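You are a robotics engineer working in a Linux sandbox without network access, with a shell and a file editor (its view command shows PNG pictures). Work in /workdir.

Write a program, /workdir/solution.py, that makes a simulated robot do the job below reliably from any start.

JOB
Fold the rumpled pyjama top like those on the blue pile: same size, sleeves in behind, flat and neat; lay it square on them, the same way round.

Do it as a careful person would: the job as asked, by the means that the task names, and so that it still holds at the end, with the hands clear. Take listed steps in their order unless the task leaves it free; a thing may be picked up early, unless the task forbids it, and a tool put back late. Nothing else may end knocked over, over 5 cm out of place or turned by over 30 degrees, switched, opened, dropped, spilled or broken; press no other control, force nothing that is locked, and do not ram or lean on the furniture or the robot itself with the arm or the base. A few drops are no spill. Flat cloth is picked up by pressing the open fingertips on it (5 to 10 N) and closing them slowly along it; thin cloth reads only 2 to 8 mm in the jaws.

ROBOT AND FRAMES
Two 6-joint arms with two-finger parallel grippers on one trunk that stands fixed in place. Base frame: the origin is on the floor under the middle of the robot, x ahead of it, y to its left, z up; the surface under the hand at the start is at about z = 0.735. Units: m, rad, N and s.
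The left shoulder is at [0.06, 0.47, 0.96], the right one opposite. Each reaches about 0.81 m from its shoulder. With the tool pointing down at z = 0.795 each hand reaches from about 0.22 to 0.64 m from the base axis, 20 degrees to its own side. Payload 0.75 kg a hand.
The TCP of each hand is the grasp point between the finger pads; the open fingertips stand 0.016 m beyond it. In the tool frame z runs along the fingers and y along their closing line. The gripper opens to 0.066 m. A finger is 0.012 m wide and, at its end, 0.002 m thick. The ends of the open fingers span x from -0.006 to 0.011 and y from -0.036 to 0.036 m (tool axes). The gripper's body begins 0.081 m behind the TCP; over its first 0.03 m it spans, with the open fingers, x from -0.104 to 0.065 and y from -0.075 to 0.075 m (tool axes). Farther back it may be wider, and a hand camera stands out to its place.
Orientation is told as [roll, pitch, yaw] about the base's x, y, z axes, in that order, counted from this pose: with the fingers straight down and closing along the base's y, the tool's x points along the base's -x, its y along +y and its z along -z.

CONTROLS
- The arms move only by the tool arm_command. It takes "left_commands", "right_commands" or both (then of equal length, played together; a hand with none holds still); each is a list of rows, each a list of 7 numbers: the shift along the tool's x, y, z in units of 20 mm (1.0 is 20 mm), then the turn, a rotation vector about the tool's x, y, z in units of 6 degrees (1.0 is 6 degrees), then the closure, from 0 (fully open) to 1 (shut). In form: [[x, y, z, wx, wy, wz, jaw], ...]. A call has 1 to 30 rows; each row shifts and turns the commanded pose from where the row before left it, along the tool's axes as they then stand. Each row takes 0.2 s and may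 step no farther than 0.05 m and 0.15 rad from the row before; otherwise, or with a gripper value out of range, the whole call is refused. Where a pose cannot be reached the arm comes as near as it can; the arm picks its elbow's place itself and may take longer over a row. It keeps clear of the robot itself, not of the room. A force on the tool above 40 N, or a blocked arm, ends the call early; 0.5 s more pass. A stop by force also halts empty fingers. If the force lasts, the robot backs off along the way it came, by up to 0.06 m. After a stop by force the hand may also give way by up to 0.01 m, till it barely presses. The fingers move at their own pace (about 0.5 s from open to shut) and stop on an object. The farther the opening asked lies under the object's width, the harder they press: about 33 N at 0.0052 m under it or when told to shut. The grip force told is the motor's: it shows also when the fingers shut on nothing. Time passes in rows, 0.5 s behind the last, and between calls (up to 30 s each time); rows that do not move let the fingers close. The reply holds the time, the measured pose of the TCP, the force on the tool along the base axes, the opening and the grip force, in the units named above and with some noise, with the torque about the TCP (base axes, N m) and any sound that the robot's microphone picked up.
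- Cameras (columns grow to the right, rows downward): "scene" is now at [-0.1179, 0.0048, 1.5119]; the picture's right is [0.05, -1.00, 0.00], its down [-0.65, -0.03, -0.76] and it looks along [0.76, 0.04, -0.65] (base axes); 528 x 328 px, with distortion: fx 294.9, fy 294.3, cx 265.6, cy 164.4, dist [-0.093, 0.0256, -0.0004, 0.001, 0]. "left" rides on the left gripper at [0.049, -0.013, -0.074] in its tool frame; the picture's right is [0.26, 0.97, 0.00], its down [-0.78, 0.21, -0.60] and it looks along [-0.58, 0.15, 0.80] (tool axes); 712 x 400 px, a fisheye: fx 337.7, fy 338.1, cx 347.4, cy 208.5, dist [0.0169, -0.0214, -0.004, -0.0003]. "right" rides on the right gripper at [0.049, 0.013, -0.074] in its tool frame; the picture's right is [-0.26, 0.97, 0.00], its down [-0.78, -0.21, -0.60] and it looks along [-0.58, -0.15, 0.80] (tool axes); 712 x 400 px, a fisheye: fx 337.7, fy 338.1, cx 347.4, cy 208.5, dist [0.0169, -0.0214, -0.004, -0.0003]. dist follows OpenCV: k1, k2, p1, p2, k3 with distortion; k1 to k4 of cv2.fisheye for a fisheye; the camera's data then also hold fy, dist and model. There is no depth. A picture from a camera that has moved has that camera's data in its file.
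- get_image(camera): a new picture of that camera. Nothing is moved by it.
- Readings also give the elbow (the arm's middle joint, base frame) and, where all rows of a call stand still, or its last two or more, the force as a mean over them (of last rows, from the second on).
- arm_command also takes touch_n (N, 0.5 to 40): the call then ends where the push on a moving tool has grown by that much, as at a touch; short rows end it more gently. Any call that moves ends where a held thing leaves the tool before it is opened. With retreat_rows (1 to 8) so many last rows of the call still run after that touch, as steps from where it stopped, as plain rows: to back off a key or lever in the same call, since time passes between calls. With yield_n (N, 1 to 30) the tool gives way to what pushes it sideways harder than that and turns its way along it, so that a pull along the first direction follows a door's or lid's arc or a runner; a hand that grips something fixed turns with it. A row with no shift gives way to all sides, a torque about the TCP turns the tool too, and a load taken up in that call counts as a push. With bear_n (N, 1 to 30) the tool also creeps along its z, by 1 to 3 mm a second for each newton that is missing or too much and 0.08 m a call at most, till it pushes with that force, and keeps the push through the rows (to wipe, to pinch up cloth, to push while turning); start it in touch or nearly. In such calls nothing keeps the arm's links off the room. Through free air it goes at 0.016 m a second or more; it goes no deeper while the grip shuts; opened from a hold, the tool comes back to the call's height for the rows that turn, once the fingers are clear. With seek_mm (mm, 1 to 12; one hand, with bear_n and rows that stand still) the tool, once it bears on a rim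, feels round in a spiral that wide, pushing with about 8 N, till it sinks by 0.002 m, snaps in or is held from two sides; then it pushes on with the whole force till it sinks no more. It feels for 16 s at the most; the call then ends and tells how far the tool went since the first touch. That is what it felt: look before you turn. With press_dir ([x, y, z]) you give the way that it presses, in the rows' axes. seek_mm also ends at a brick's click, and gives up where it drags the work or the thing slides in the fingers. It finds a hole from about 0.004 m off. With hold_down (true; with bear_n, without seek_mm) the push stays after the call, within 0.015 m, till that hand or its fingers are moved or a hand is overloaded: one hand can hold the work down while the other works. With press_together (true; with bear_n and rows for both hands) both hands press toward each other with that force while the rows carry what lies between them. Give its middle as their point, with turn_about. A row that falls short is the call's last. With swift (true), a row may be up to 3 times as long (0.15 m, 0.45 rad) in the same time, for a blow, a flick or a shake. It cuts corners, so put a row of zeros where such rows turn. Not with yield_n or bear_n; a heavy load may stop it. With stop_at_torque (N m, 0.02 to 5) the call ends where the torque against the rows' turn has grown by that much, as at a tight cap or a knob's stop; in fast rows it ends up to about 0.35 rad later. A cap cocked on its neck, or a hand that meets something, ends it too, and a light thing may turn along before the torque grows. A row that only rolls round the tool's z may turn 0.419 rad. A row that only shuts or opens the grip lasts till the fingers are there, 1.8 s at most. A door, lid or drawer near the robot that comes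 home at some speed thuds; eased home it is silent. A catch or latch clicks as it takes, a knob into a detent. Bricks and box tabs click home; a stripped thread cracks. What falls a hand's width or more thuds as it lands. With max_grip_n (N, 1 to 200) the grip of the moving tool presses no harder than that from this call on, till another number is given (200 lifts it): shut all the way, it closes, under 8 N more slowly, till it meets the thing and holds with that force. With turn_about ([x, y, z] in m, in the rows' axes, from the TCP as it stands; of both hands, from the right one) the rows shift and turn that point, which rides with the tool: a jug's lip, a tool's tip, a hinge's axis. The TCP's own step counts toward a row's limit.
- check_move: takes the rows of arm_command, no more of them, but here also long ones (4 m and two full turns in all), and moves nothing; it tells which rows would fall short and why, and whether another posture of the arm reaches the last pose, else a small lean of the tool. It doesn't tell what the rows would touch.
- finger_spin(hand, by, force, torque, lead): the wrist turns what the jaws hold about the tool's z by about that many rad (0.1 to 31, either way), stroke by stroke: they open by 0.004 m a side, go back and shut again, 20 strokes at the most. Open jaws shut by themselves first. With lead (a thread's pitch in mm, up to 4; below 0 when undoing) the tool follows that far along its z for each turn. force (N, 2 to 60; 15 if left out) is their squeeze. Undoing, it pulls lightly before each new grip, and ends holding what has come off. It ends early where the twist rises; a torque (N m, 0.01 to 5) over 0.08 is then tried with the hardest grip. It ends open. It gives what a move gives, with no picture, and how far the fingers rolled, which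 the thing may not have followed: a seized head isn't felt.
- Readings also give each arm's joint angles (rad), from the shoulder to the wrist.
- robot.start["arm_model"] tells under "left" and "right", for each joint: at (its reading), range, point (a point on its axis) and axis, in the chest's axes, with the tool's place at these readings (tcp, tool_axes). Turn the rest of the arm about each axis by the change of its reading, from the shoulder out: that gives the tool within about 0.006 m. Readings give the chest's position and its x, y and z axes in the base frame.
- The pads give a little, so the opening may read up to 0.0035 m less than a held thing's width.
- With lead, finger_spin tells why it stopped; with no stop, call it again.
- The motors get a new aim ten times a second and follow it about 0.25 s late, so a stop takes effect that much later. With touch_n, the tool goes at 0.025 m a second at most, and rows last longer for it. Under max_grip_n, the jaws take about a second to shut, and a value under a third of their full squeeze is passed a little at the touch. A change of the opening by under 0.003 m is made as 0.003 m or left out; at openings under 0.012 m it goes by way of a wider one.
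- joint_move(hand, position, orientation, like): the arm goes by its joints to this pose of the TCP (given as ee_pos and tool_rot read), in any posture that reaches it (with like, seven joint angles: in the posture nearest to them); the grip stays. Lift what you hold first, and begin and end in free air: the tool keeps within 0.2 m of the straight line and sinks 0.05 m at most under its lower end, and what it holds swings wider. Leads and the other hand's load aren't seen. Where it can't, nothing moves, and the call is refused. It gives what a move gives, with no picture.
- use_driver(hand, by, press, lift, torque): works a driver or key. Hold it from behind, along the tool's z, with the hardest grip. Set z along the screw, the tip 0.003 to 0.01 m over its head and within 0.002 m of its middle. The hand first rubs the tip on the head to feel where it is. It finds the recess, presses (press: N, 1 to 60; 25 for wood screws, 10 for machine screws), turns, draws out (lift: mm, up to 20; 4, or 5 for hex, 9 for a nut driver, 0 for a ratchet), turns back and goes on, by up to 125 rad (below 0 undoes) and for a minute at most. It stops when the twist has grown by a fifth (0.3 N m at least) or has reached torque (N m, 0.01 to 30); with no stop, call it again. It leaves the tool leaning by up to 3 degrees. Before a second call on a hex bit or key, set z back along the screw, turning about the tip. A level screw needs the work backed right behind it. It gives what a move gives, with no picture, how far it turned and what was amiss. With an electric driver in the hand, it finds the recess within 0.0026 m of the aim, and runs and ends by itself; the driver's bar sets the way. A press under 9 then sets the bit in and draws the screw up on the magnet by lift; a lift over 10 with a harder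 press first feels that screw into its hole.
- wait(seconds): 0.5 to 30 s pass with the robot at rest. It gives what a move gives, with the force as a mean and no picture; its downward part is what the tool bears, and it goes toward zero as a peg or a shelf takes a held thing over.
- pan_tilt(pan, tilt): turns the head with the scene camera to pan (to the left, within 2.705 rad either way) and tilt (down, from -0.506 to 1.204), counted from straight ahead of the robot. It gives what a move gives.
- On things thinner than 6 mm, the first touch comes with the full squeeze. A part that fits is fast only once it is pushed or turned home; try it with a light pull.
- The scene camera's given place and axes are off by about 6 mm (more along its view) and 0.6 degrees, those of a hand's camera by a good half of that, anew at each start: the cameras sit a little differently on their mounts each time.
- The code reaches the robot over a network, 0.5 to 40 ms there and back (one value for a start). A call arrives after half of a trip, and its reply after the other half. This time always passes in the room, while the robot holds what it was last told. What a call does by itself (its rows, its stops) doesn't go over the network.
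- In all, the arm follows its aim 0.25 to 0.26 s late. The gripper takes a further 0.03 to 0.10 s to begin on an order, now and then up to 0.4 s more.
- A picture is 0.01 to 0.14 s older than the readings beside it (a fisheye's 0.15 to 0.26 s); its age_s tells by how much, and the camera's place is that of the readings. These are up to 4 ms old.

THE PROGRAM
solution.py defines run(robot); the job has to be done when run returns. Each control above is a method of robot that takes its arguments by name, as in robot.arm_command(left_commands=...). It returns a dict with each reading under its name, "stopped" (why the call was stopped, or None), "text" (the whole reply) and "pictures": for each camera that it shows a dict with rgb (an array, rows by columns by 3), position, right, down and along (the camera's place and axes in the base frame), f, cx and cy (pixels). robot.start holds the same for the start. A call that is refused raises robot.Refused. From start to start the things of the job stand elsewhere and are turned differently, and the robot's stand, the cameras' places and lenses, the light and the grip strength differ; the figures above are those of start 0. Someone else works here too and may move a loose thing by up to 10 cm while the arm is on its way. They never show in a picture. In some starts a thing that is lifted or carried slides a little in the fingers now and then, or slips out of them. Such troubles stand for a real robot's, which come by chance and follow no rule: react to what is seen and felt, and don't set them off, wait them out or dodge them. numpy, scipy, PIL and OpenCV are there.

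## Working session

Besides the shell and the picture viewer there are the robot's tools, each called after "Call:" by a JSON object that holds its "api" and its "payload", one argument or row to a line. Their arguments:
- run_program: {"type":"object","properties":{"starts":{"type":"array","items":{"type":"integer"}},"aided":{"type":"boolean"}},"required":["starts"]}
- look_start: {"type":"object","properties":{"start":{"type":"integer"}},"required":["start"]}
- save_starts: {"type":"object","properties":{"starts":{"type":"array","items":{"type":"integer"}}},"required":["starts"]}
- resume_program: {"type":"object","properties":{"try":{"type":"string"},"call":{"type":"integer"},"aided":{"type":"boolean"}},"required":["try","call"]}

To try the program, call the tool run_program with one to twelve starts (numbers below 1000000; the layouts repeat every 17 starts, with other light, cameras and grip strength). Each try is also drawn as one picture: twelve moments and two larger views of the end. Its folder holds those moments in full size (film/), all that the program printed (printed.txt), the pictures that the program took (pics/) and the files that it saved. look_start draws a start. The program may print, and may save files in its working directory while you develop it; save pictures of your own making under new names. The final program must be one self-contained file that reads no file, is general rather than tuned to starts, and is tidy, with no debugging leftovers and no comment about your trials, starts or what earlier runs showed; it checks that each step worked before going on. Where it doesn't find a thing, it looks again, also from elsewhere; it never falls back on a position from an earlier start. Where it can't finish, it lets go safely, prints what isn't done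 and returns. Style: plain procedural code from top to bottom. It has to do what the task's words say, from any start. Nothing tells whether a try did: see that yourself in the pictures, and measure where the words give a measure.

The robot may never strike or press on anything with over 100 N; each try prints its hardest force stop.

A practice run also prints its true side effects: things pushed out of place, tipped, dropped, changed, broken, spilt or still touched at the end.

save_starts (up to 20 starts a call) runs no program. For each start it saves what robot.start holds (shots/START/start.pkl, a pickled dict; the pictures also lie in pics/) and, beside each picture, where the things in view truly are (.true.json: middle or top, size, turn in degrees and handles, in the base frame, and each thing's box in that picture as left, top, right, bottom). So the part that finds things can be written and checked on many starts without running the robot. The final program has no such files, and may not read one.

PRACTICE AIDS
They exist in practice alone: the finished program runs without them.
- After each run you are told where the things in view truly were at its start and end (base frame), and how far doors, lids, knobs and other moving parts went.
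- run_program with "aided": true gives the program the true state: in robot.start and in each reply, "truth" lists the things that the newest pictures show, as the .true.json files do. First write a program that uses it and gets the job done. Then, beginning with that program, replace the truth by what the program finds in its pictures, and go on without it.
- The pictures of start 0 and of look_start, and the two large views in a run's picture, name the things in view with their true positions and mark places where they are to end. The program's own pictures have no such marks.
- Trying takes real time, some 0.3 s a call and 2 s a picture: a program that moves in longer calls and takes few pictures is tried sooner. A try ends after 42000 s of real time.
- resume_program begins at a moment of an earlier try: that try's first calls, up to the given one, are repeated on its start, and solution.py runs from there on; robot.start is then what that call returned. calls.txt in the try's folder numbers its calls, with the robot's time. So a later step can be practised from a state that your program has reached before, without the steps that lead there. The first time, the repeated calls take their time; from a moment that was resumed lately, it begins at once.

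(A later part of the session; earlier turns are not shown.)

```bash
cd /workdir/dev; cat p2_zfit.py p3_air.py
```

```text
# ---------------------------------------------------------------- the shape of the top

LENGTH, BODY, FOLD_LINE = 0.42, 0.155, 0.087      # BODY and FOLD_LINE are counted from the middle
COLLAR_RIGHT = -np.pi / 2
NEAR, FAR = -1, 1       # the sides of a top whose collar points to the right
PRINT_SPOT = (0.0, -0.152)
# One half of the outline, as (to the left, toward the collar) from the nape, with the name of the stretch before it.
OPEN_SHAPE = [((0.0, 0.0), ""), ((0.03, 0.002), "neck"), ((0.05, 0.012), "neck"), ((0.065, 0.0), "neck"),
              ((0.145, -0.036), "shoulder"), ((0.245, -0.098), "sleeve"), ((0.193, -0.178), "sleeve"),
              ((BODY, -0.165), "sleeve"), ((BODY, -LENGTH), "side"), ((0.0, -LENGTH), "hem")]
STRIP_SHAPE = OPEN_SHAPE[:4] + [((FOLD_LINE, -0.014), "shoulder"), ((FOLD_LINE, -LENGTH), "side"), ((0.0, -LENGTH), "hem")]


def on_top(fit, points):
    """Table positions of points given as (to the left, toward the collar) from the nape."""
    axes = np.stack([direction(fit["angle"] + np.pi / 2), direction(fit["angle"])])
    return fit["nape"] + (np.asarray(points) * fit["scale"]) @ axes


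def in_top(fit, points):
    along, across = box_coordinates(fit["nape"], fit["angle"], points)
    return np.stack([across, along], axis=-1) / fit["scale"]


def lookup(layer, points):
    cells = (np.asarray(points) - MAP_XY[0, 0]) / CELL
    return ndimage.map_coordinates(np.asarray(layer, float), np.moveaxis(cells, -1, 0), order=1, mode="nearest")


def depth_in(mask):
    """The distance from the outline: above 0 inside, below 0 outside."""
    return CELL * ndimage.gaussian_filter(ndimage.distance_transform_edt(mask) - ndimage.distance_transform_edt(~mask), 1)


def half_shape(side, folded):
    return STRIP_SHAPE if side in folded else OPEN_SHAPE


def outline_samples(folded):
    """Points along the outline of a top with these sides folded in, their outward normals and their (name, side)."""
    points, normals, names = [], [], []
    for side in (1, -1):
        shape = half_shape(side, folded)
        for (start, _), (end, name) in zip(shape, shape[1:]):
            edge = np.subtract(end, start)
            count = int(np.ceil(np.linalg.norm(edge) / 0.008))
            for share in (np.arange(count) + 0.5) / count:
                points.append((start + share * edge) * [side, 1])
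                normals.append(unit([-edge[1], edge[0]]) * [side, 1])
                names.append((name, side))
    return np.array(points), np.array(normals), names


def rough_fits(mask, folded, angles):
    """The best place of the shape for each angle, as (score, angle, nape)."""
    polygon = [(side * a, b + 0.2) for side in (1, -1) for (a, b), _ in half_shape(side, folded)[::side]]
    image, step = mask[::2, ::2].astype(np.float32), 2 * CELL
    for angle in angles:
        corners = on_top({"nape": 0.0, "angle": angle, "scale": 1.0}, polygon) / step + 75
        inside = cv2.fillPoly(np.zeros((151, 151), np.uint8), [np.round(corners[:, ::-1]).astype(np.int32)], 1)
        depth = ndimage.distance_transform_edt(inside) - ndimage.distance_transform_edt(1 - inside)
        kernel = np.clip(depth / 2, -1, 1) * np.clip(2 - np.abs(depth) / 3, 0, 1) + 0.3 * inside
        score = cv2.filter2D(image, -1, kernel.astype(np.float32), borderType=cv2.BORDER_CONSTANT)
        row, column = np.unravel_index(score.argmax(), score.shape)
        yield score.max(), angle, MAP_XY[2 * row, 2 * column] + 0.2 * direction(angle)


def fit_top(mask, folded, near_angle, leeway=0.53):
    """Where the top lies, and for each (name, side) how much of that stretch of its outline shows."""
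    angles = near_angle + np.arange(-leeway, leeway, 0.088)
    depth = depth_in(mask)
    points, normals, names = outline_samples(folded)

    def as_fit(values):
        return {"nape": values[:2], "angle": values[2], "scale": 1 + [0.02, 0.06] * np.tanh(values[3:])}

    def showing(values, tolerance):
        inner, rim, outer = (lookup(depth, on_top(as_fit(values), points + way * normals)) for way in (-0.008, 0, 0.008))
        return (np.abs(rim) < tolerance) & (inner - outer > 0.009)

    fits = []
    for _, angle, nape in sorted(rough_fits(mask, folded, angles), key=lambda fit: -fit[0])[:6]:
        values = np.array([*nape, angle, 0.0, 0.0])
        for tolerance in (0.02, 0.012, 0.008):
            rim = points[showing(values, tolerance)]
            values = optimize.least_squares(
                lambda v: np.hstack([lookup(depth, on_top(as_fit(v), rim)) / 0.004, 2 * v[3:]]),
                values, loss="soft_l1", x_scale=[0.01, 0.01, 0.05, 1, 1], max_nfev=15).x
        shown = showing(values, np.array([0.022 if name == "side" else 0.013 for name, _ in names]))
        parts = {part: np.mean([seen for seen, name in zip(shown, names) if name == part]) for part in set(names)}
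        fits.append(dict(as_fit(values), score=showing(values, 0.008).mean(), shows=parts, folded=folded))
    return max(fits, key=lambda fit: fit["score"])


def collar_middle(mask, fit):
    """How far to the left of the fitted nape the collar lies: its two tips stand out from the outline."""
    def reach(across):
        points = np.stack(np.meshgrid(across, np.arange(-0.04, 0.04, 0.001), indexing="ij"), axis=-1)
        return 0.001 * lookup(mask, on_top(fit, points)).sum(axis=1)
    ways = np.arange(-0.045, 0.046, 0.001)
    score = sum(np.clip(reach(ways + tip) - reach(ways + tip + beside), -0.01, 0.01)
                for tip in (-0.051, 0.051) for beside in (-0.02, -0.01, 0.01, 0.02))
    return ways[ndimage.gaussian_filter(score, 2).argmax()]


def beside_collar(mask, fit):
    """How far the cloth reaches from the middle of the collar to the near side and to the far side."""
    spot = on_top(fit, (collar_middle(mask, fit), -0.06))
    return [way_out(mask, spot, fit["angle"] + side * np.pi / 2) for side in (NEAR, FAR)]


def tip_of(mask, way):
    """The cloth's farthest point in a direction, and the middle of the cloth around that point."""
    cloth = MAP_XY[mask]
    tip = cloth[np.argmax(cloth @ way)]
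    return tip, cloth[np.linalg.norm(cloth - tip, axis=1) < 0.045].mean(axis=0)


def face_up(view, fit):
    near = np.linalg.norm(in_top(fit, MAP_XY[view["print"]]) - PRINT_SPOT, axis=1) < 0.05
    return near.sum() * CELL ** 2 > 0.0001


# ---------------------------------------------------------------- shaking out the heap

REACHING = tilted(1.25)
DIAGONAL = 0.495        # from a cuff to the opposite corner of the hem


def hang_pose(hand, z):
    return np.array([0.4, 0.05 if hand == "left" else -0.1, z]), tilted(1.4)


def ready_pose(hand, z):
    return np.array([0.38, SIDE[hand] * 0.16, z]), tilted(1.1), 0.0


def grab(hand, spot, z):
    """Shut the fingers on loose cloth with their tips at this height and lift it a little; True if they hold it."""
    point = at(spot, z + FINGERTIP[2])
    angles = within_reach(hand, point + 0.05 * UP, tilted(0.0))[1]
    follow({hand: (point + 0.13 * UP, angles)}, {hand: (point + 0.03 * UP, angles)}, {hand: (point, angles)})
    set_jaws([hand], 0.35, 0.7, 1.0)
    rise([hand], 0.15)
    if not holding(hand):
        set_jaws([hand], 0.0)
    return holding(hand)


def pick_heap():
    """Take a shallow hold in the middle of whatever lies there; the hand that has it, or None."""
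    for height in (0.027, 0.01, 0.001):
        view = survey(0.006 + height)
        if view is None:
            continue
        depth = ndimage.distance_transform_edt(view["mask"])
        spot = MAP_XY[np.unravel_index(depth.argmax(), depth.shape)]
        hand = "left" if np.linalg.norm(spot - SHOULDER["left"][:2]) < 0.7 or spot[1] > 0 else "right"
        if grab(hand, spot, TABLE_Z + height):
            return hand
    return None


def before_pile(pic, points, margin):
    """Which points the camera sees with the pile behind them."""
    eye, pile = pic["position"], state["pile"]
    behind = eye[:2] + (points - eye)[..., :2] * (eye[2] - PILE_TOP) / np.maximum(eye[2] - points[..., 2:], 0.001)
    return beyond_folded_top(*box_coordinates(pile["centre"], pile["angle"], behind)) < margin


def lowest_in_scene(holder):
    """Roughly where the lower end of what hangs from the hand is; None if nothing shows."""
    turn_head(0.0, 0.52)
    pic = picture("scene")
    drop, aside = np.meshgrid(np.arange(0, 0.66, 0.002), np.arange(-0.14, 0.14, 0.002), indexing="ij")
    grid = measured(holder)[0] + np.dstack([np.zeros(drop.shape), aside, -drop])
    blue = ndimage.binary_closing(sample(pic, cloth_pixels(pic), grid) > 0.5, iterations=4)
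    labels, _ = ndimage.label(blue & ~before_pile(pic, grid, 0.06))
    upper = labels[20:80]
    if not upper.any():
        return None
    cloth = labels == np.bincount(upper[upper > 0]).argmax()
    last = np.flatnonzero(cloth.any(axis=1))[-1]
    return at(grid[last - 3:last + 1][cloth[last - 3:last + 1]].mean(axis=0), grid[last, 0, 2])


def lowest_from_hand(hand, tip, back, under, width, height):
    """Point the fingers at the tip, or so far under it; the camera's place, and the lowest cloth in a window there."""
    point = tip
    for _ in range(3):
        point = tip - under * UP - back * tool_axes(hand, *within_reach(hand, point, REACHING))[:, 2]
    follow({hand: (at(point, max(point[2], 0.86)), REACHING, 0.0)}, rest=1)
    pic = picture(hand)
    up, across = np.meshgrid(np.arange(-height, height, 0.001), np.arange(-width, width, 0.001), indexing="ij")
    grid = tip + up[..., None] * UP + across[..., None] * np.cross(UP, unit((tip - pic["position"]) * [1, 1, 0]))
    red, green, light = hues(pic)
    red, green = red - state["cast"][hand][0], green - state["cast"][hand][1]
    blue = ndimage.binary_opening((red > 0.42) & (green > 0.36 * red) & (light > 11), np.ones((5, 5)))
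    labels, _ = ndimage.label((sample(pic, blue, grid) > 0.5) & ~before_pile(pic, grid, 0.13))
    cloth = (np.bincount(labels.ravel()) > 60)[labels] & (labels > 0)
    if not cloth.any():
        return pic["position"], None
    first = np.argmax(cloth.any(axis=1))
    low = cloth & (up < up[first, 0] + 0.012)
    labels, _ = ndimage.label(low)
    end = grid[labels == labels[first].max()]
    return pic["position"], at(end.mean(axis=0), grid[first, 0, 2])


def find_lowest(holder):
    """The lowest tip of what hangs from the holder, as the free hand sees it from above, from below and from close by."""
    hand, tip = OTHER[holder], lowest_in_scene(holder)
    if tip is None or not holding(holder):
        return None
    for _ in range(4):
        upper, seen = lowest_from_hand(hand, tip, 0.13, -0.005, 0.13, 0.1)
        level, tip = tip[2], tip + 0.1 * UP if seen is None else seen
        if abs(tip[2] - level) < 0.025:
            break
    else:
        return None
    lower, seen = lowest_from_hand(hand, tip, 0.1, 0.06, 0.035, 0.055)
    if seen is not None:
        share = np.linalg.lstsq(np.column_stack([tip - upper, lower - seen]), lower - upper, rcond=None)[0][0]
        tip = upper + np.clip(share, 0.6, 1.55) * (tip - upper)
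    seen = lowest_from_hand(hand, tip, 0.05, 0.01, 0.025, 0.03)[1]
    return tip if seen is None else seen


def hands_apart():
    return np.linalg.norm(measured("left")[0] - measured("right")[0])


def take_lowest(holder):
    """With the free hand, take the lowest tip of what hangs from the holder; the length between them, or None."""
    hand = OTHER[holder]
    for depth, beyond in ((0.024, -0.006), (0.03, -0.02), (0.036, 0.006)):
        state["reading"] = state["robot"].wait(seconds=1.0)
        tip = find_lowest(holder)
        if tip is None:
            return None
        grip = tip + depth * UP + beyond * measured(hand)[1][:, 2]
        take_bearings([hand])
        follow({hand: (grip - (depth + 0.016) * UP, REACHING)}, {hand: (grip, REACHING)}, step=0.03)
        settle([hand])
        set_jaws([hand], 1.0)
        if holding(hand):
            return hands_apart()
        follow({hand: (grip - 0.05 * UP, REACHING, 0.0)}, {hand: ready_pose(hand, grip[2] - 0.03)})
    return None


def abreast(x, y, z, gap, tilt):
    """Both hands side by side, gap apart."""
    return {hand: (np.array([x, y + SIDE[hand] * gap / 2, z]), tilted(tilt)) for hand in HANDS}


def hand_over(giver, length):
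    """Let go with one hand, so that the cloth swings down clear of the other and then hangs from it."""
    taker = OTHER[giver]
    follow(abreast(0.43, 0.0, 1.3, 0.85 * length, 1.3))
    set_jaws([giver], 0.0)
    follow({giver: (place(giver) + [-0.04, SIDE[giver] * 0.08, 0.0], angles_of(giver))},
           {giver: ready_pose(giver, 1.08), taker: hang_pose(taker, 1.5)})
    return taker


def let_go(hands=HANDS, back=0.0):
    """Open the hands, draw the fingers back along their length and rise."""
    set_jaws(hands, 0.5)
    if back:
        follow({hand: (place(hand) - back * measured(hand)[1][:, 2], angles_of(hand)) for hand in hands}, step=0.025)
    rise(hands, 0.09 - back)


def put_down():
    """Lower whatever the hands hold onto the free part of the table and let go."""
    holders = [hand for hand in HANDS if holding(hand)]
    if holders:
        poses = abreast(state["edge"] + 0.2, np.mean(state["lane"]), TABLE_Z + 0.1,
                        min(hands_apart(), 0.3) * (len(holders) - 1), 0.5)
        follow({hand: (at(pose[0], max(place(hand)[2], 1.28)), tilted(1.0)) if hand in holders else parked(hand)
                for hand, pose in poses.items()}, {hand: poses[hand] for hand in holders})
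        set_jaws(holders, 0.0)
        rise(holders, 0.12)


def hanging_widths():
    """How wide the top is a little below the hands that stretch it, and farther down."""
    pic, middle = table_picture(), (measured("left")[0] + measured("right")[0]) / 2
    drop, aside = np.meshgrid([0.11, 0.2], np.arange(-0.25, 0.25, 0.002), indexing="ij")
    lines = middle + np.dstack([np.full(drop.shape, 0.02), aside, -drop])
    widths = 0.002 * sample(pic, ndimage.binary_fill_holes(cloth_pixels(pic)), lines).sum(axis=1)
    note('hanging', *widths)
    return widths


def shake_out(holder, by_tip):
    """Hang the top from its lowest tips in turn till it hangs wide between two far ends; their distance, or None."""
    follow({holder: hang_pose(holder, 1.5 if by_tip else 1.4), OTHER[holder]: ready_pose(OTHER[holder], 1.12)})
    for turns_left in (2, 1, 0) if by_tip else (3, 2, 1, 0):
        length = take_lowest(holder)
        if length is None:
            break
        gap = min(length + 0.06, DIAGONAL)
        if turns_left < 3:
            follow(abreast(0.5, -0.04, 1.22, gap, 1.2), rest=2)
            if not turns_left or length > 0.385 and hanging_widths()[1] > 0.12:
                return gap
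        holder = hand_over(holder, length)
    put_down()
    return None
```

```bash
cd /workdir; ls; ls -d tries/051* 2>/dev/null | head -20; d=$(ls -d */051*179* 2>/dev/null | head -1); echo $d; tail -40 $d/printed.txt | cut -c1-260
```

```text
__pycache__
dev
pics
runs
shots
solution.py
start0
runs/051_start179
Not done: the pile is not seen back in its place.
```

```bash
cd /workdir/dev; cat en.py; cat sub.py; cat hooks.py | head -80; cat xt.py xv.py
```

```text
# en.py RUN [START] : last scene pictures around the pile
from tst import *
ims=[]
for run in sorted(glob.glob(f'/workdir/runs/{int(sys.argv[1]):03d}_start'+(sys.argv[2] if len(sys.argv)>2 else '*'))):
    setup_run(run); state.update(stacked=True,pile=None)
    fs=sorted(glob.glob(run+'/pics/*_scene.png'))
    c=find_pile(load(fs[-1]))['centre']
    for f in fs[-(int(sys.argv[3]) if len(sys.argv)>3 else 1):]:
        im=top_view(load(f),None,0.79,(c[0]-0.18,c[0]+0.18),(c[1]-0.18,c[1]+0.18),0.001).copy(); cv2.putText(im,run[-3:]+' '+f[-13:-10],(3,12),0,0.45,(200,0,0)); ims.append(im)
sheet(ims,4)
def sub(f, *pairs):
    f = '/workdir/dev/' + f; s = open(f).read()
    for a, b in pairs:
        assert s.count(a) == 1, (f, s.count(a), a)
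        s = s.replace(a, b)
    open(f, 'w').write(s)
def cut(f, a, b, new=''):
    f = '/workdir/dev/' + f; s = open(f).read(); i = s.index(a); j = s.index(b, i) if b else len(s)
    open(f, 'w').write(s[:i] + new + s[j:])


# ======== dev hooks
import time as _time, pickle as _pickle
_LOG = open('log.txt', 'w')
_T0 = _time.time()
np.set_printoptions(precision=3, suppress=True, linewidth=220)
def note(*a):
    print(f"{state['reading']['t']:6.1f} {_time.time()-_T0:5.0f}", *a, file=_LOG, flush=True)
def _short(v):
    if isinstance(v, np.ndarray): return str(v) if v.size < 10 else f'<{v.shape}>'
    if isinstance(v, dict): return '<pic>' if 'rgb' in v else '{' + ', '.join(f'{k}:{_short(x)}' for k, x in v.items()) + '}'
    if isinstance(v, (list, tuple)): return '(' + ', '.join(_short(x) for x in v[:8]) + ')'
    if isinstance(v, (float, np.floating)): return f'{v:.3f}'
    return str(v)
def _trace(name):
    f = globals()[name]
    def g(*a, **k):
        r = f(*a, **k)
        note('<', name, _short(a)[:150], '->', _short(r)[:400])
        return r
    globals()[name] = g
class _Spy:
    def __init__(self, robot): self.robot, self.start, self.Refused, self.n = robot, robot.start, robot.Refused, 0
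    def __getattr__(self, name):
        def call(**k):
            r = getattr(self.robot, name)(**k); self.n += 1
            if name == 'get_image':
                T = [t for t in r.get('truth', []) if 'rumpled py' in t['name']]
                if T: state['truth'] = T[0]
                P = [t for t in r.get('truth', []) if t['name'].startswith('folded py')]
                if P: state['true_pile'] = P
                import glob, os
                last = sorted(glob.glob('pics/*' + k['camera'] + '.png'))[-1:]
                note(f'  #{self.n} pic', [os.path.basename(x)[:-4] for x in last], *([T[0].get('own_corners'), T[0].get('neck'), T[0].get('lies_open')] if T else []), *(['pile'] + [(*t['centre'], t['yaw'] + 90) for t in P] if k['camera'] == 'scene' else []))
            elif name == 'arm_command':
                s = ''
                for h in HANDS:
                    if h + '_commands' in k:
                        p = np.array(r[h + '_ee_pos'])
                        s += f" {h[0]}{p} e{np.round((p - state['aim'][h][0]) * 1000)} F{np.round(r[h + '_contact_force'])} w{r[h + '_width'] * 1000:.1f} q4={r[h + '_joint angles'][4]:.1f}"
                extra = [l for l in r['text'].split('\n') if not l.startswith(('left_', 'right_', 'chest', 'head', 't:', 'left joints', 'right joints', 'stops so'))]
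                state['reading'] = r
                note(f'  #{self.n}', len(next(v for q, v in k.items() if 'commands' in q)), s, *(['!!'] + extra if extra else []))
            return r
        return call
_run = run
def run(robot):
    for n in TRACE: _trace(n)
    try:
        _run(_Spy(robot))
    except Exception:
        import traceback
        note(traceback.format_exc()); print('EXC', traceback.format_exc().splitlines()[-1][:150])
    finally:
        _pickle.dump({k: v for k, v in state.items() if k != 'robot'}, open('state.pkl', 'wb'))


TRACE = ['pick_heap', 'lowest_from_hand', 'find_lowest', 'take_lowest', 'shake_out', 'lay_out', 'draw_over', 'spread', 'lift_packet', 'find_again', 'pinch', 'find_packet', 'turn_over', 'fold_side', 'fold_hem_over', 'lay_on_pile', 'slide', 'return_pile']
def note_view(hands=()):
    picture('scene')
    for h in hands: picture(h)
def tell(fit):
    note('fit', f"{fit['score']:.2f}", fit['nape'], round(np.degrees(fit['angle'])), fit['scale'], ' '.join(f'{k[0][:3]}{k[1]}:{v:.1f}' for k, v in sorted(fit['shows'].items())), 'lane', np.array(state['lane']), 'mount', state['mount'])
import os as _os
def ticket(variants):
    for k in range(100):
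        try:
            _os.mkdir(f'/tmp/tickets/{k}'); break
        except FileExistsError: pass
        except Exception as e:
            print('ticket', e); k = 0; break
    print('variant', k, variants[k % len(variants)])
    return variants[k % len(variants)]
def inspect():
    c = state['pile']['centre']
    p = at(c - 0.13 * direction(arm_heading('left', c)), 0.99)
    follow({'left': (p, tilted(0.0), 0.0)}, rest=1); picture('left')
    park()
def true_state(label):
    state.pop('truth', None); turn_head(0.1, 0.85)
    picture('scene')
    if 'truth' not in state: return
    T = state['truth']; p = max(state['true_pile'], key=lambda p: p['centre'][2])
    a = np.radians(p['yaw'] + 90); A = np.array([[np.cos(a), np.sin(a)], [-np.sin(a), np.cos(a)]])
    f = lambda q: np.round(np.append(A @ (np.array(q[:2]) - p['centre'][:2]), q[2] - 0.777) * 1000).astype(int).tolist()
    note('TRUE', label, 'centre', f(T['centre']), 'top', round((T['top_z'] - 0.777) * 1000), 'corners', sorted(f(c) for c in T['corners']), 'neck', f(T['neck']), 'hem', f(T['own_corners'][0]), f(T['own_corners'][1]), T['lies_open'])
def side_view(c=None):
    c = state['pile']['centre'] if c is None else c
    p = np.array([c[0] - 0.075, c[1] - 0.19, 0.805])
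    follow({'right': (p + 0.12 * UP, tilted(0.9), 0.0)}, {'right': (p, tilted(0.9), 0.0)}, rest=1); picture('right')
    rise(['right'], 0.12)
PATIENCE = 1100; REDO_TIME = 400
```

```bash
cd /workdir/runs; for s in 179 175; do echo == $s; grep -n "square" 051_start$s/log.txt | tail -1 | cut -c1-100; n=$(grep -n "square" 051_start$s/log.txt | tail -1 | cut -d: -f1); tail -n +$n 051_start$s/log.txt | grep -E "pile \{|fine|< slide" | cut -c1-330; done; for s in 172 173 174 176 178 180 181 182 183; do echo == $s;  n=$(grep -n "square" 051_start$s/log.txt | tail -1 | cut -d: -f1); tail -n +$n 051_start$s/log.txt | grep -E "pile \{|fine" | cut -c1-230; done
```

```text
== 179
592: 634.6  6724 square [-0.007  0.019] 0.0 collar 0.86 [-0.009  0.017] 0.0 [[10, 9, 0, -4, -6, 2, 1
 640.1  6730 pile {'score': np.float32(1.2077718), 'centre': array([0.38, 0.1 ]), 'angle': np.float64(-0.015354731192836812)}
 640.1  6730 fine {'score': np.float32(1.2077718), 'centre': array([0.389, 0.096]), 'angle': np.float64(0.10271230295787244), 'size': array([0.209, 0.183])}
 650.9  6884 < slide (left, {score:1.208, centre:[0.389 0.096], angle:0.103, size:[0.209 0.183]}, 0.790, {score:1.364, centre:[0.516 0.441], angle:-0.256, size:[0.21  0.17 -> {centre:[0.518 0.446], angle:-0.344}
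 653.3  6892 pile {'score': np.float32(1.0957681), 'centre': array([0.512, 0.456]), 'angle': np.float64(-0.7100734448329318)}
 653.3  6892 fine {'score': np.float32(1.0957681), 'centre': array([0.512, 0.456]), 'angle': np.float64(-0.7100734448329318)}
 660.6  6982 < slide (left, {score:1.096, centre:[0.512 0.456], angle:-0.710}, 0.790, {score:1.364, centre:[0.516 0.441], angle:-0.256, size:[0.21  0.171]}) -> {centre:[0.518 0.435], angle:-0.329}
 662.8  6986 pile {'score': np.float32(1.0492775), 'centre': array([0.504, 0.408]), 'angle': np.float64(-0.8001002277921714)}
 662.8  6986 fine {'score': np.float32(1.0492775), 'centre': array([0.522, 0.419]), 'angle': np.float64(-0.6834151837336188), 'size': array([0.231, 0.195])}
 670.3  7065 < slide (left, {score:1.049, centre:[0.522 0.419], angle:-0.683, size:[0.231 0.195]}, 0.790, {score:1.364, centre:[0.516 0.441], angle:-0.256, size:[0.21  0.1 -> {centre:[0.515 0.445], angle:-0.321}
 672.4  7071 pile {'score': np.float32(1.1163236), 'centre': array([0.504, 0.42 ]), 'angle': np.float64(-0.765898545719367)}
 672.4  7071 fine {'score': np.float32(1.1163236), 'centre': array([0.523, 0.428]), 'angle': np.float64(-0.6462725053228913), 'size': array([0.23 , 0.195])}
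 679.9  7146 < slide (left, {score:1.116, centre:[0.523 0.428], angle:-0.646, size:[0.23  0.195]}, 0.790, {score:1.364, centre:[0.516 0.441], angle:-0.256, size:[0.21  0.1 -> {centre:[0.516 0.441], angle:-0.416}
== 175
227: 247.8  3659 square [-0.001  0.014] 0.0 collar 0.67 [ 0.006 -0.005] 0.0 [[18, 9, 12, 15, 20, 18,
 253.5  3665 pile {'score': np.float32(1.206965), 'centre': array([0.384, 0.108]), 'angle': np.float64(-0.159104712151803)}
 253.5  3665 fine {'score': np.float32(1.206965), 'centre': array([0.398, 0.1  ]), 'angle': np.float64(-0.10283140547933024), 'size': array([0.224, 0.177])}
 262.5  3808 < slide (left, {score:1.207, centre:[0.398 0.1  ], angle:-0.103, size:[0.224 0.177]}, 0.790, {score:1.052, centre:[0.46 0.26], angle:0.436}) -> {centre:[0.461 0.262], angle:0.490}
 264.9  3811 pile {'score': np.float32(1.2518685), 'centre': array([0.452, 0.244]), 'angle': np.float64(0.4641132088057214)}
 264.9  3812 fine {'score': np.float32(1.2518685), 'centre': array([0.47 , 0.252]), 'angle': np.float64(0.4747226024729069), 'size': array([0.225, 0.184])}
== 172
 244.1  3839 pile {'score': np.float32(1.1785139), 'centre': array([0.388, 0.096]), 'angle': np.float64(0.051178856515015525)}
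 244.1  3839 fine {'score': np.float32(1.1785139), 'centre': array([0.4  , 0.098]), 'angle': np.float64(0.09435927206985936), 'size': array([0.202, 0.184])}
 256.9  3995 pile {'score': np.float32(0.6630787), 'centre': array([0.42 , 0.444]), 'angle': np.float64(-0.6050906627285206)}
 256.9  3995 fine {'score': np.float32(0.6630787), 'centre': array([0.449, 0.449]), 'angle': np.float64(-0.7434756494596304), 'size': array([0.203, 0.181])}
== 173
 342.1  4713 pile {'score': np.float32(1.2221301), 'centre': array([0.38 , 0.104]), 'angle': np.float64(-0.044067820715599115)}
 342.1  4713 fine {'score': np.float32(1.2221301), 'centre': array([0.392, 0.099]), 'angle': np.float64(-0.0919036517605311), 'size': array([0.209, 0.174])}
 354.1  4821 pile {'score': np.float32(1.1594787), 'centre': array([0.42, 0.34]), 'angle': np.float64(0.132738211194821)}
 354.1  4821 fine {'score': np.float32(1.1594787), 'centre': array([0.436, 0.347]), 'angle': np.float64(0.1400414730232799), 'size': array([0.208, 0.174])}
== 174
 263.0  3970 pile {'score': np.float32(1.282539), 'centre': array([0.416, 0.108]), 'angle': np.float64(-0.006392712724476279)}
 263.0  3970 fine {'score': np.float32(1.282539), 'centre': array([0.432, 0.109]), 'angle': np.float64(0.06902858328408586), 'size': array([0.212, 0.191])}
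 274.9  4105 pile {'score': np.float32(1.0844018), 'centre': array([0.448, 0.388]), 'angle': np.float64(-0.6595918759327919)}
 274.9  4105 fine {'score': np.float32(1.0844018), 'centre': array([0.461, 0.394]), 'angle': np.float64(-0.38347210016494765), 'size': array([0.209, 0.198])}
== 176
 233.9  3544 pile {'score': np.float32(1.1296098), 'centre': array([0.376, 0.104]), 'angle': np.float64(0.09491698327790443)}
 233.9  3544 fine {'score': np.float32(1.1296098), 'centre': array([0.39 , 0.108]), 'angle': np.float64(0.03168396716901237), 'size': array([0.213, 0.178])}
 246.6  3759 pile {'score': np.float32(1.2398494), 'centre': array([0.52 , 0.372]), 'angle': np.float64(-0.2589055323434062)}
 246.6  3759 fine {'score': np.float32(1.2398494), 'centre': array([0.534, 0.381]), 'angle': np.float64(-0.21241927451474005), 'size': array([0.214, 0.173])}
== 178
 237.8  3516 pile {'score': np.float32(1.2955214), 'centre': array([0.38, 0.1 ]), 'angle': np.float64(0.0001942557729712746)}
 237.8  3516 fine {'score': np.float32(1.2955214), 'centre': array([0.394, 0.099]), 'angle': np.float64(0.0013064798839182972), 'size': array([0.227, 0.182])}
 250.1  3715 pile {'score': np.float32(1.2762161), 'centre': array([0.444, 0.416]), 'angle': np.float64(-0.05125180395588602)}
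 250.1  3716 fine {'score': np.float32(1.2762161), 'centre': array([0.459, 0.424]), 'angle': np.float64(-0.06662431826012694), 'size': array([0.225, 0.183])}
== 180
 290.8  4086 pile {'score': np.float32(1.2360096), 'centre': array([0.384, 0.092]), 'angle': np.float64(-0.10599920326930912)}
 290.8  4086 fine {'score': np.float32(1.2360096), 'centre': array([0.392, 0.091]), 'angle': np.float64(-0.07114554222439809), 'size': array([0.214, 0.18 ])}
 303.0  4207 pile {'score': np.float32(1.1442001), 'centre': array([0.464, 0.352]), 'angle': np.float64(0.5923353261682407)}
 303.0  4207 fine {'score': np.float32(1.1442001), 'centre': array([0.477, 0.358]), 'angle': np.float64(0.5833204198282738), 'size': array([0.211, 0.182])}
== 181
 230.1  3533 pile {'score': np.float32(1.1404536), 'centre': array([0.384, 0.096]), 'angle': np.float64(0.03899782412499242)}
 230.1  3533 fine {'score': np.float32(1.1404536), 'centre': array([0.395, 0.098]), 'angle': np.float64(0.11895983784971427), 'size': array([0.2  , 0.174])}
 242.2  3757 pile {'score': np.float32(1.1444094), 'centre': array([0.436, 0.344]), 'angle': np.float64(-0.35355254233331346)}
 242.2  3758 fine {'score': np.float32(1.1444094), 'centre': array([0.446, 0.347]), 'angle': np.float64(-0.2551655292302166), 'size': array([0.201, 0.178])}
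== 182
 244.8  3583 pile {'score': np.float32(1.0400422), 'centre': array([0.38 , 0.104]), 'angle': np.float64(-0.009964692898825955)}
 244.8  3583 fine {'score': np.float32(1.0400422), 'centre': array([0.39, 0.1 ]), 'angle': np.float64(0.046835994846306364), 'size': array([0.218, 0.17 ])}
 256.6  3776 pile {'score': np.float32(1.0588908), 'centre': array([0.472, 0.32 ]), 'angle': np.float64(-0.6260082332758206)}
 256.6  3776 fine {'score': np.float32(1.0588908), 'centre': array([0.485, 0.328]), 'angle': np.float64(-0.5588564025822739), 'size': array([0.215, 0.178])}
== 183
 252.4  3573 pile {'score': np.float32(1.1935254), 'centre': array([0.376, 0.104]), 'angle': np.float64(-0.12967657131622623)}
 252.4  3573 fine {'score': np.float32(1.1935254), 'centre': array([0.391, 0.101]), 'angle': np.float64(-0.11090962201674807), 'size': array([0.217, 0.172])}
 265.3  3761 pile {'score': np.float32(1.1640196), 'centre': array([0.576, 0.32 ]), 'angle': np.float64(0.6407017942752016)}
 265.3  3761 fine {'score': np.float32(1.1640196), 'centre': array([0.586, 0.324]), 'angle': np.float64(0.5930722356310547), 'size': array([0.221, 0.177])}
```

```bash
cd /workdir/runs; ls 051_start181; ls 051_start181/film; cat 051_start181/printed.txt | head; ls | tail -30
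```

```text
calls.txt
film
film.png
log.txt
pics
printed.txt
solution.py
state.pkl
00_0s.png
01_25s.png
02_45s.png
03_69s.png
04_92s.png
05_118s.png
06_140s.png
07_164s.png
08_197s.png
09_230s.png
10_234s.png
11_243s.png
049_start136
049_start137
049_start139
049_start140
049_start141
049_start143
049_start144
049_start146
049_start148
049_start149
049_start150
049_start152
050_start155
050_start159
050_start162
050_start164
050_start168
050_start171
051_start172
051_start173
051_start174
051_start175
051_start176
051_start177
051_start178
051_start179
051_start180
051_start181
051_start182
051_start183
```

```bash
cd /workdir/dev; cat tt.sh; for r in 047 048 049 050; do echo == $r; ./tt.sh $r 2>/dev/null | grep -E "end" | cut -c1-220; done
```

```text
#!/bin/bash
grep -H "TRUE\|square\|stopped" /workdir/runs/$(printf %03d $1)*/log.txt | sed -E 's/.*_start//; s/\/log.txt//; s/^([0-9]+): *([0-9]+)\.[0-9] +[0-9]+/\1 t\2/; s/, /,/g' | cut -c1-250
== 047
== 048
== 049
== 050
```

```bash
cd /workdir/dev; for r in 45 46 47 48 49 50; do echo == $r; ./tt.sh $r 2>/dev/null | grep -E "TRUE end" | cut -c1-220; done
```

```text
== 45
70 t288 TRUE end centre [201,-336,-24] top 27 corners [[64,-204,2],[183,-179,-35],[296,-536,-22],[323,-504,-1]] neck [268,-386,-40] hem [113,-363,-40] [121,-207,-40] 0.32
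75 t273 TRUE end centre [-214,-412,-34] top -11 corners [[-306,-593,-33],[-286,-177,-38],[-157,-183,-39],[-123,-584,-39]] neck [-226,-606,-40] hem [-224,-191,-35] [-214,-218,-21] 0.49
81 t381 TRUE end centre [196,222,12] top 33 corners [[68,228,12],[179,96,17],[229,351,2],[325,215,13]] neck [283,281,11] hem [255,315,11] [276,273,9] 0.25
82 t255 TRUE end centre [-11,3,13] top 43 corners [[-102,-79,14],[-93,97,7],[101,-82,4],[114,62,12]] neck [81,3,11] hem [88,34,21] [87,-15,8] 0.27
83 t277 TRUE end centre [212,192,14] top 46 corners [[102,153,27],[187,309,10],[292,87,24],[340,215,3]] neck [302,128,1] hem [279,174,7] [279,137,9] 0.24
84 t241 TRUE end centre [-5,-3,14] top 39 corners [[-96,-91,14],[-87,92,14],[96,-86,6],[109,74,14]] neck [90,0,6] hem [94,33,12] [87,-28,12] 0.25
== 46
85 t238 TRUE end centre [-30,1,12] top 41 corners [[-131,-81,9],[-118,94,7],[60,-78,1],[69,97,6]] neck [85,0,1] hem [65,32,9] [50,-14,8] 0.26
87 t258 TRUE end centre [-28,5,11] top 35 corners [[-125,-83,7],[-114,102,9],[65,-92,8],[80,87,10]] neck [79,-10,6] hem [51,42,5] [58,-19,9] 0.27
89 t233 TRUE end centre [228,-477,-29] top 7 corners [[105,-447,-26],[169,-590,-24],[282,-366,-34],[346,-528,-28]] neck [126,-527,-40] hem [171,-454,-32] [145,-544,-25] 0.26
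90 t303 TRUE end centre [-143,-195,-21] top 35 corners [[-293,-362,-34],[-236,-375,-35],[-153,-59,8],[-16,-110,-34]] neck [-104,-252,-40] hem [-65,-83,-35] [-183,-257,-40] 0.3
92 t325 TRUE end centre [-137,-383,-6] top 58 corners [[-221,-371,-34],[-195,-441,-8],[-90,-295,-30],[-18,-445,-40]] neck [-170,-356,-35] hem [-50,-379,-40] [-106,-327,13] 0.17
97 t252 TRUE end centre [126,-309,-25] top 7 corners [[18,-128,-36],[72,-130,-34],[107,-472,-26],[222,-424,-33]] neck [115,-469,-28] hem [179,-348,-5] [20,-163,-22] 0.25
== 47
== 48
120 t310 TRUE end centre [-58,3,5] top 30 corners [[-139,-83,-4],[-137,100,-32],[44,104,5],[49,-86,11]] neck [59,-1,1] hem [28,44,8] [30,-43,7] 0.27
122 t327 TRUE end centre [-22,4,12] top 41 corners [[-125,-75,15],[-95,105,5],[66,-102,4],[93,80,19]] neck [90,-17,5] hem [53,36,8] [69,-54,10] 0.27
124 t306 TRUE end centre [-18,-1,12] top 35 corners [[-117,-87,12],[-101,88,7],[71,93,27],[76,-93,4]] neck [88,-3,6] hem [65,28,6] [72,-42,9] 0.27
126 t342 TRUE end centre [19,43,14] top 43 corners [[-68,118,-6],[-59,-35,26],[124,-37,21],[128,102,-27]] neck [121,53,-17] hem [50,7,5] [77,26,20] 0.22
128 t484 TRUE end centre [121,-580,-28] top 6 corners [[4,-575,-40],[53,-694,-11],[186,-465,-38],[214,-637,-25]] neck [31,-644,-40] hem [70,-548,-9] [64,-643,-18] 0.26
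134 t303 TRUE end centre [174,165,15] top 43 corners [[71,126,25],[124,259,5],[280,85,5],[307,215,9]] neck [283,133,1] hem [216,181,9] [248,122,8] 0.24
== 49
136 t331 TRUE end centre [-23,1,13] top 41 corners [[-116,-83,19],[-112,99,5],[64,-103,9],[79,84,26]] neck [79,-3,6] hem [58,83,16] [68,-61,13] 0.26
137 t246 TRUE end centre [-12,-3,13] top 41 corners [[-103,-91,20],[-95,84,18],[89,91,2],[91,-84,5]] neck [83,-12,12] hem [78,40,5] [87,-18,10] 0.25
139 t424 TRUE end centre [-6,3,13] top 38 corners [[-97,-78,17],[-91,102,15],[78,-104,7],[108,68,8]] neck [92,-28,12] hem [89,35,16] [97,-40,11] 0.25
140 t642 TRUE end centre [1,3,12] top 37 corners [[-95,92,6],[-88,-84,17],[88,-92,3],[97,86,32]] neck [105,5,9] hem [93,49,15] [94,-37,11] 0.26
141 t335 TRUE end centre [-11,-6,12] top 38 corners [[-108,-91,10],[-98,95,11],[93,-81,26],[101,68,4]] neck [100,-17,1] hem [91,43,6] [67,-54,11] 0.27
143 t277 TRUE end centre [-12,8,13] top 45 corners [[-115,91,3],[-88,-80,32],[83,-79,20],[88,109,7]] neck [98,30,1] hem [78,67,9] [80,-28,6] 0.27
144 t241 TRUE end centre [-18,7,15] top 43 corners [[-121,-40,21],[-94,100,5],[57,-98,1],[91,81,18]] neck [90,-3,1] hem [78,33,9] [74,-25,10] 0.25
146 t251 TRUE end centre [-13,6,13] top 38 corners [[-112,-67,23],[-87,103,15],[82,-83,10],[89,86,14]] neck [92,1,17] hem [80,5,15] [78,-17,12] 0.25
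148 t258 TRUE end centre [-12,-2,12] top 39 corners [[-103,-93,23],[-101,83,11],[94,-86,16],[94,88,16]] neck [86,3,15] hem [77,39,5] [82,-18,8] 0.27
149 t259 TRUE end centre [190,211,13] top 44 corners [[68,229,8],[178,88,30],[223,343,13],[316,189,2]] neck [274,268,11] hem [248,298,13] [281,246,8] 0.25
150 t243 TRUE end centre [-5,4,12] top 42 corners [[-99,88,7],[-90,-84,25],[89,100,-4],[96,-88,9]] neck [100,8,9] hem [81,48,14] [94,-24,10] 0.26
152 t263 TRUE end centre [1,6,13] top 41 corners [[-95,92,7],[-86,-88,24],[90,102,8],[103,-78,8]] neck [106,15,10] hem [82,53,17] [94,-20,10] 0.26
== 50
155 t246 TRUE end centre [-13,-6,13] top 36 corners [[-107,-93,16],[-92,87,17],[79,86,12],[91,-85,32]] neck [91,-20,1] hem [75,31,7] [74,-18,9] 0.26
159 t427 TRUE end centre [-4,-5,11] top 37 corners [[-109,-83,16],[-98,93,5],[108,-81,27],[109,85,6]] neck [119,-29,-1] hem [74,53,5] [73,-55,5] 0.3
162 t413 TRUE end centre [-6,2,13] top 40 corners [[-96,92,5],[-90,-83,26],[76,-94,7],[94,85,5]] neck [101,0,9] hem [78,35,13] [91,-17,11] 0.24
164 t260 TRUE end centre [-27,-5,13] top 41 corners [[-121,-75,6],[-118,77,21],[82,-84,20],[83,59,10]] neck [76,-10,5] hem [44,57,6] [52,-37,9] 0.26
168 t272 TRUE end centre [195,169,14] top 39 corners [[70,135,12],[180,279,9],[273,55,20],[331,189,7]] neck [279,97,1] hem [276,259,-14] [260,111,7] 0.27
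171 t258 TRUE end centre [-161,-429,-32] top -1 corners [[-236,-196,-22],[-218,-184,-36],[-204,-659,-35],[2,-552,-40]] neck [-101,-303,-39] hem [-204,-659,-35] [-70,-488,-34] 0.5
```

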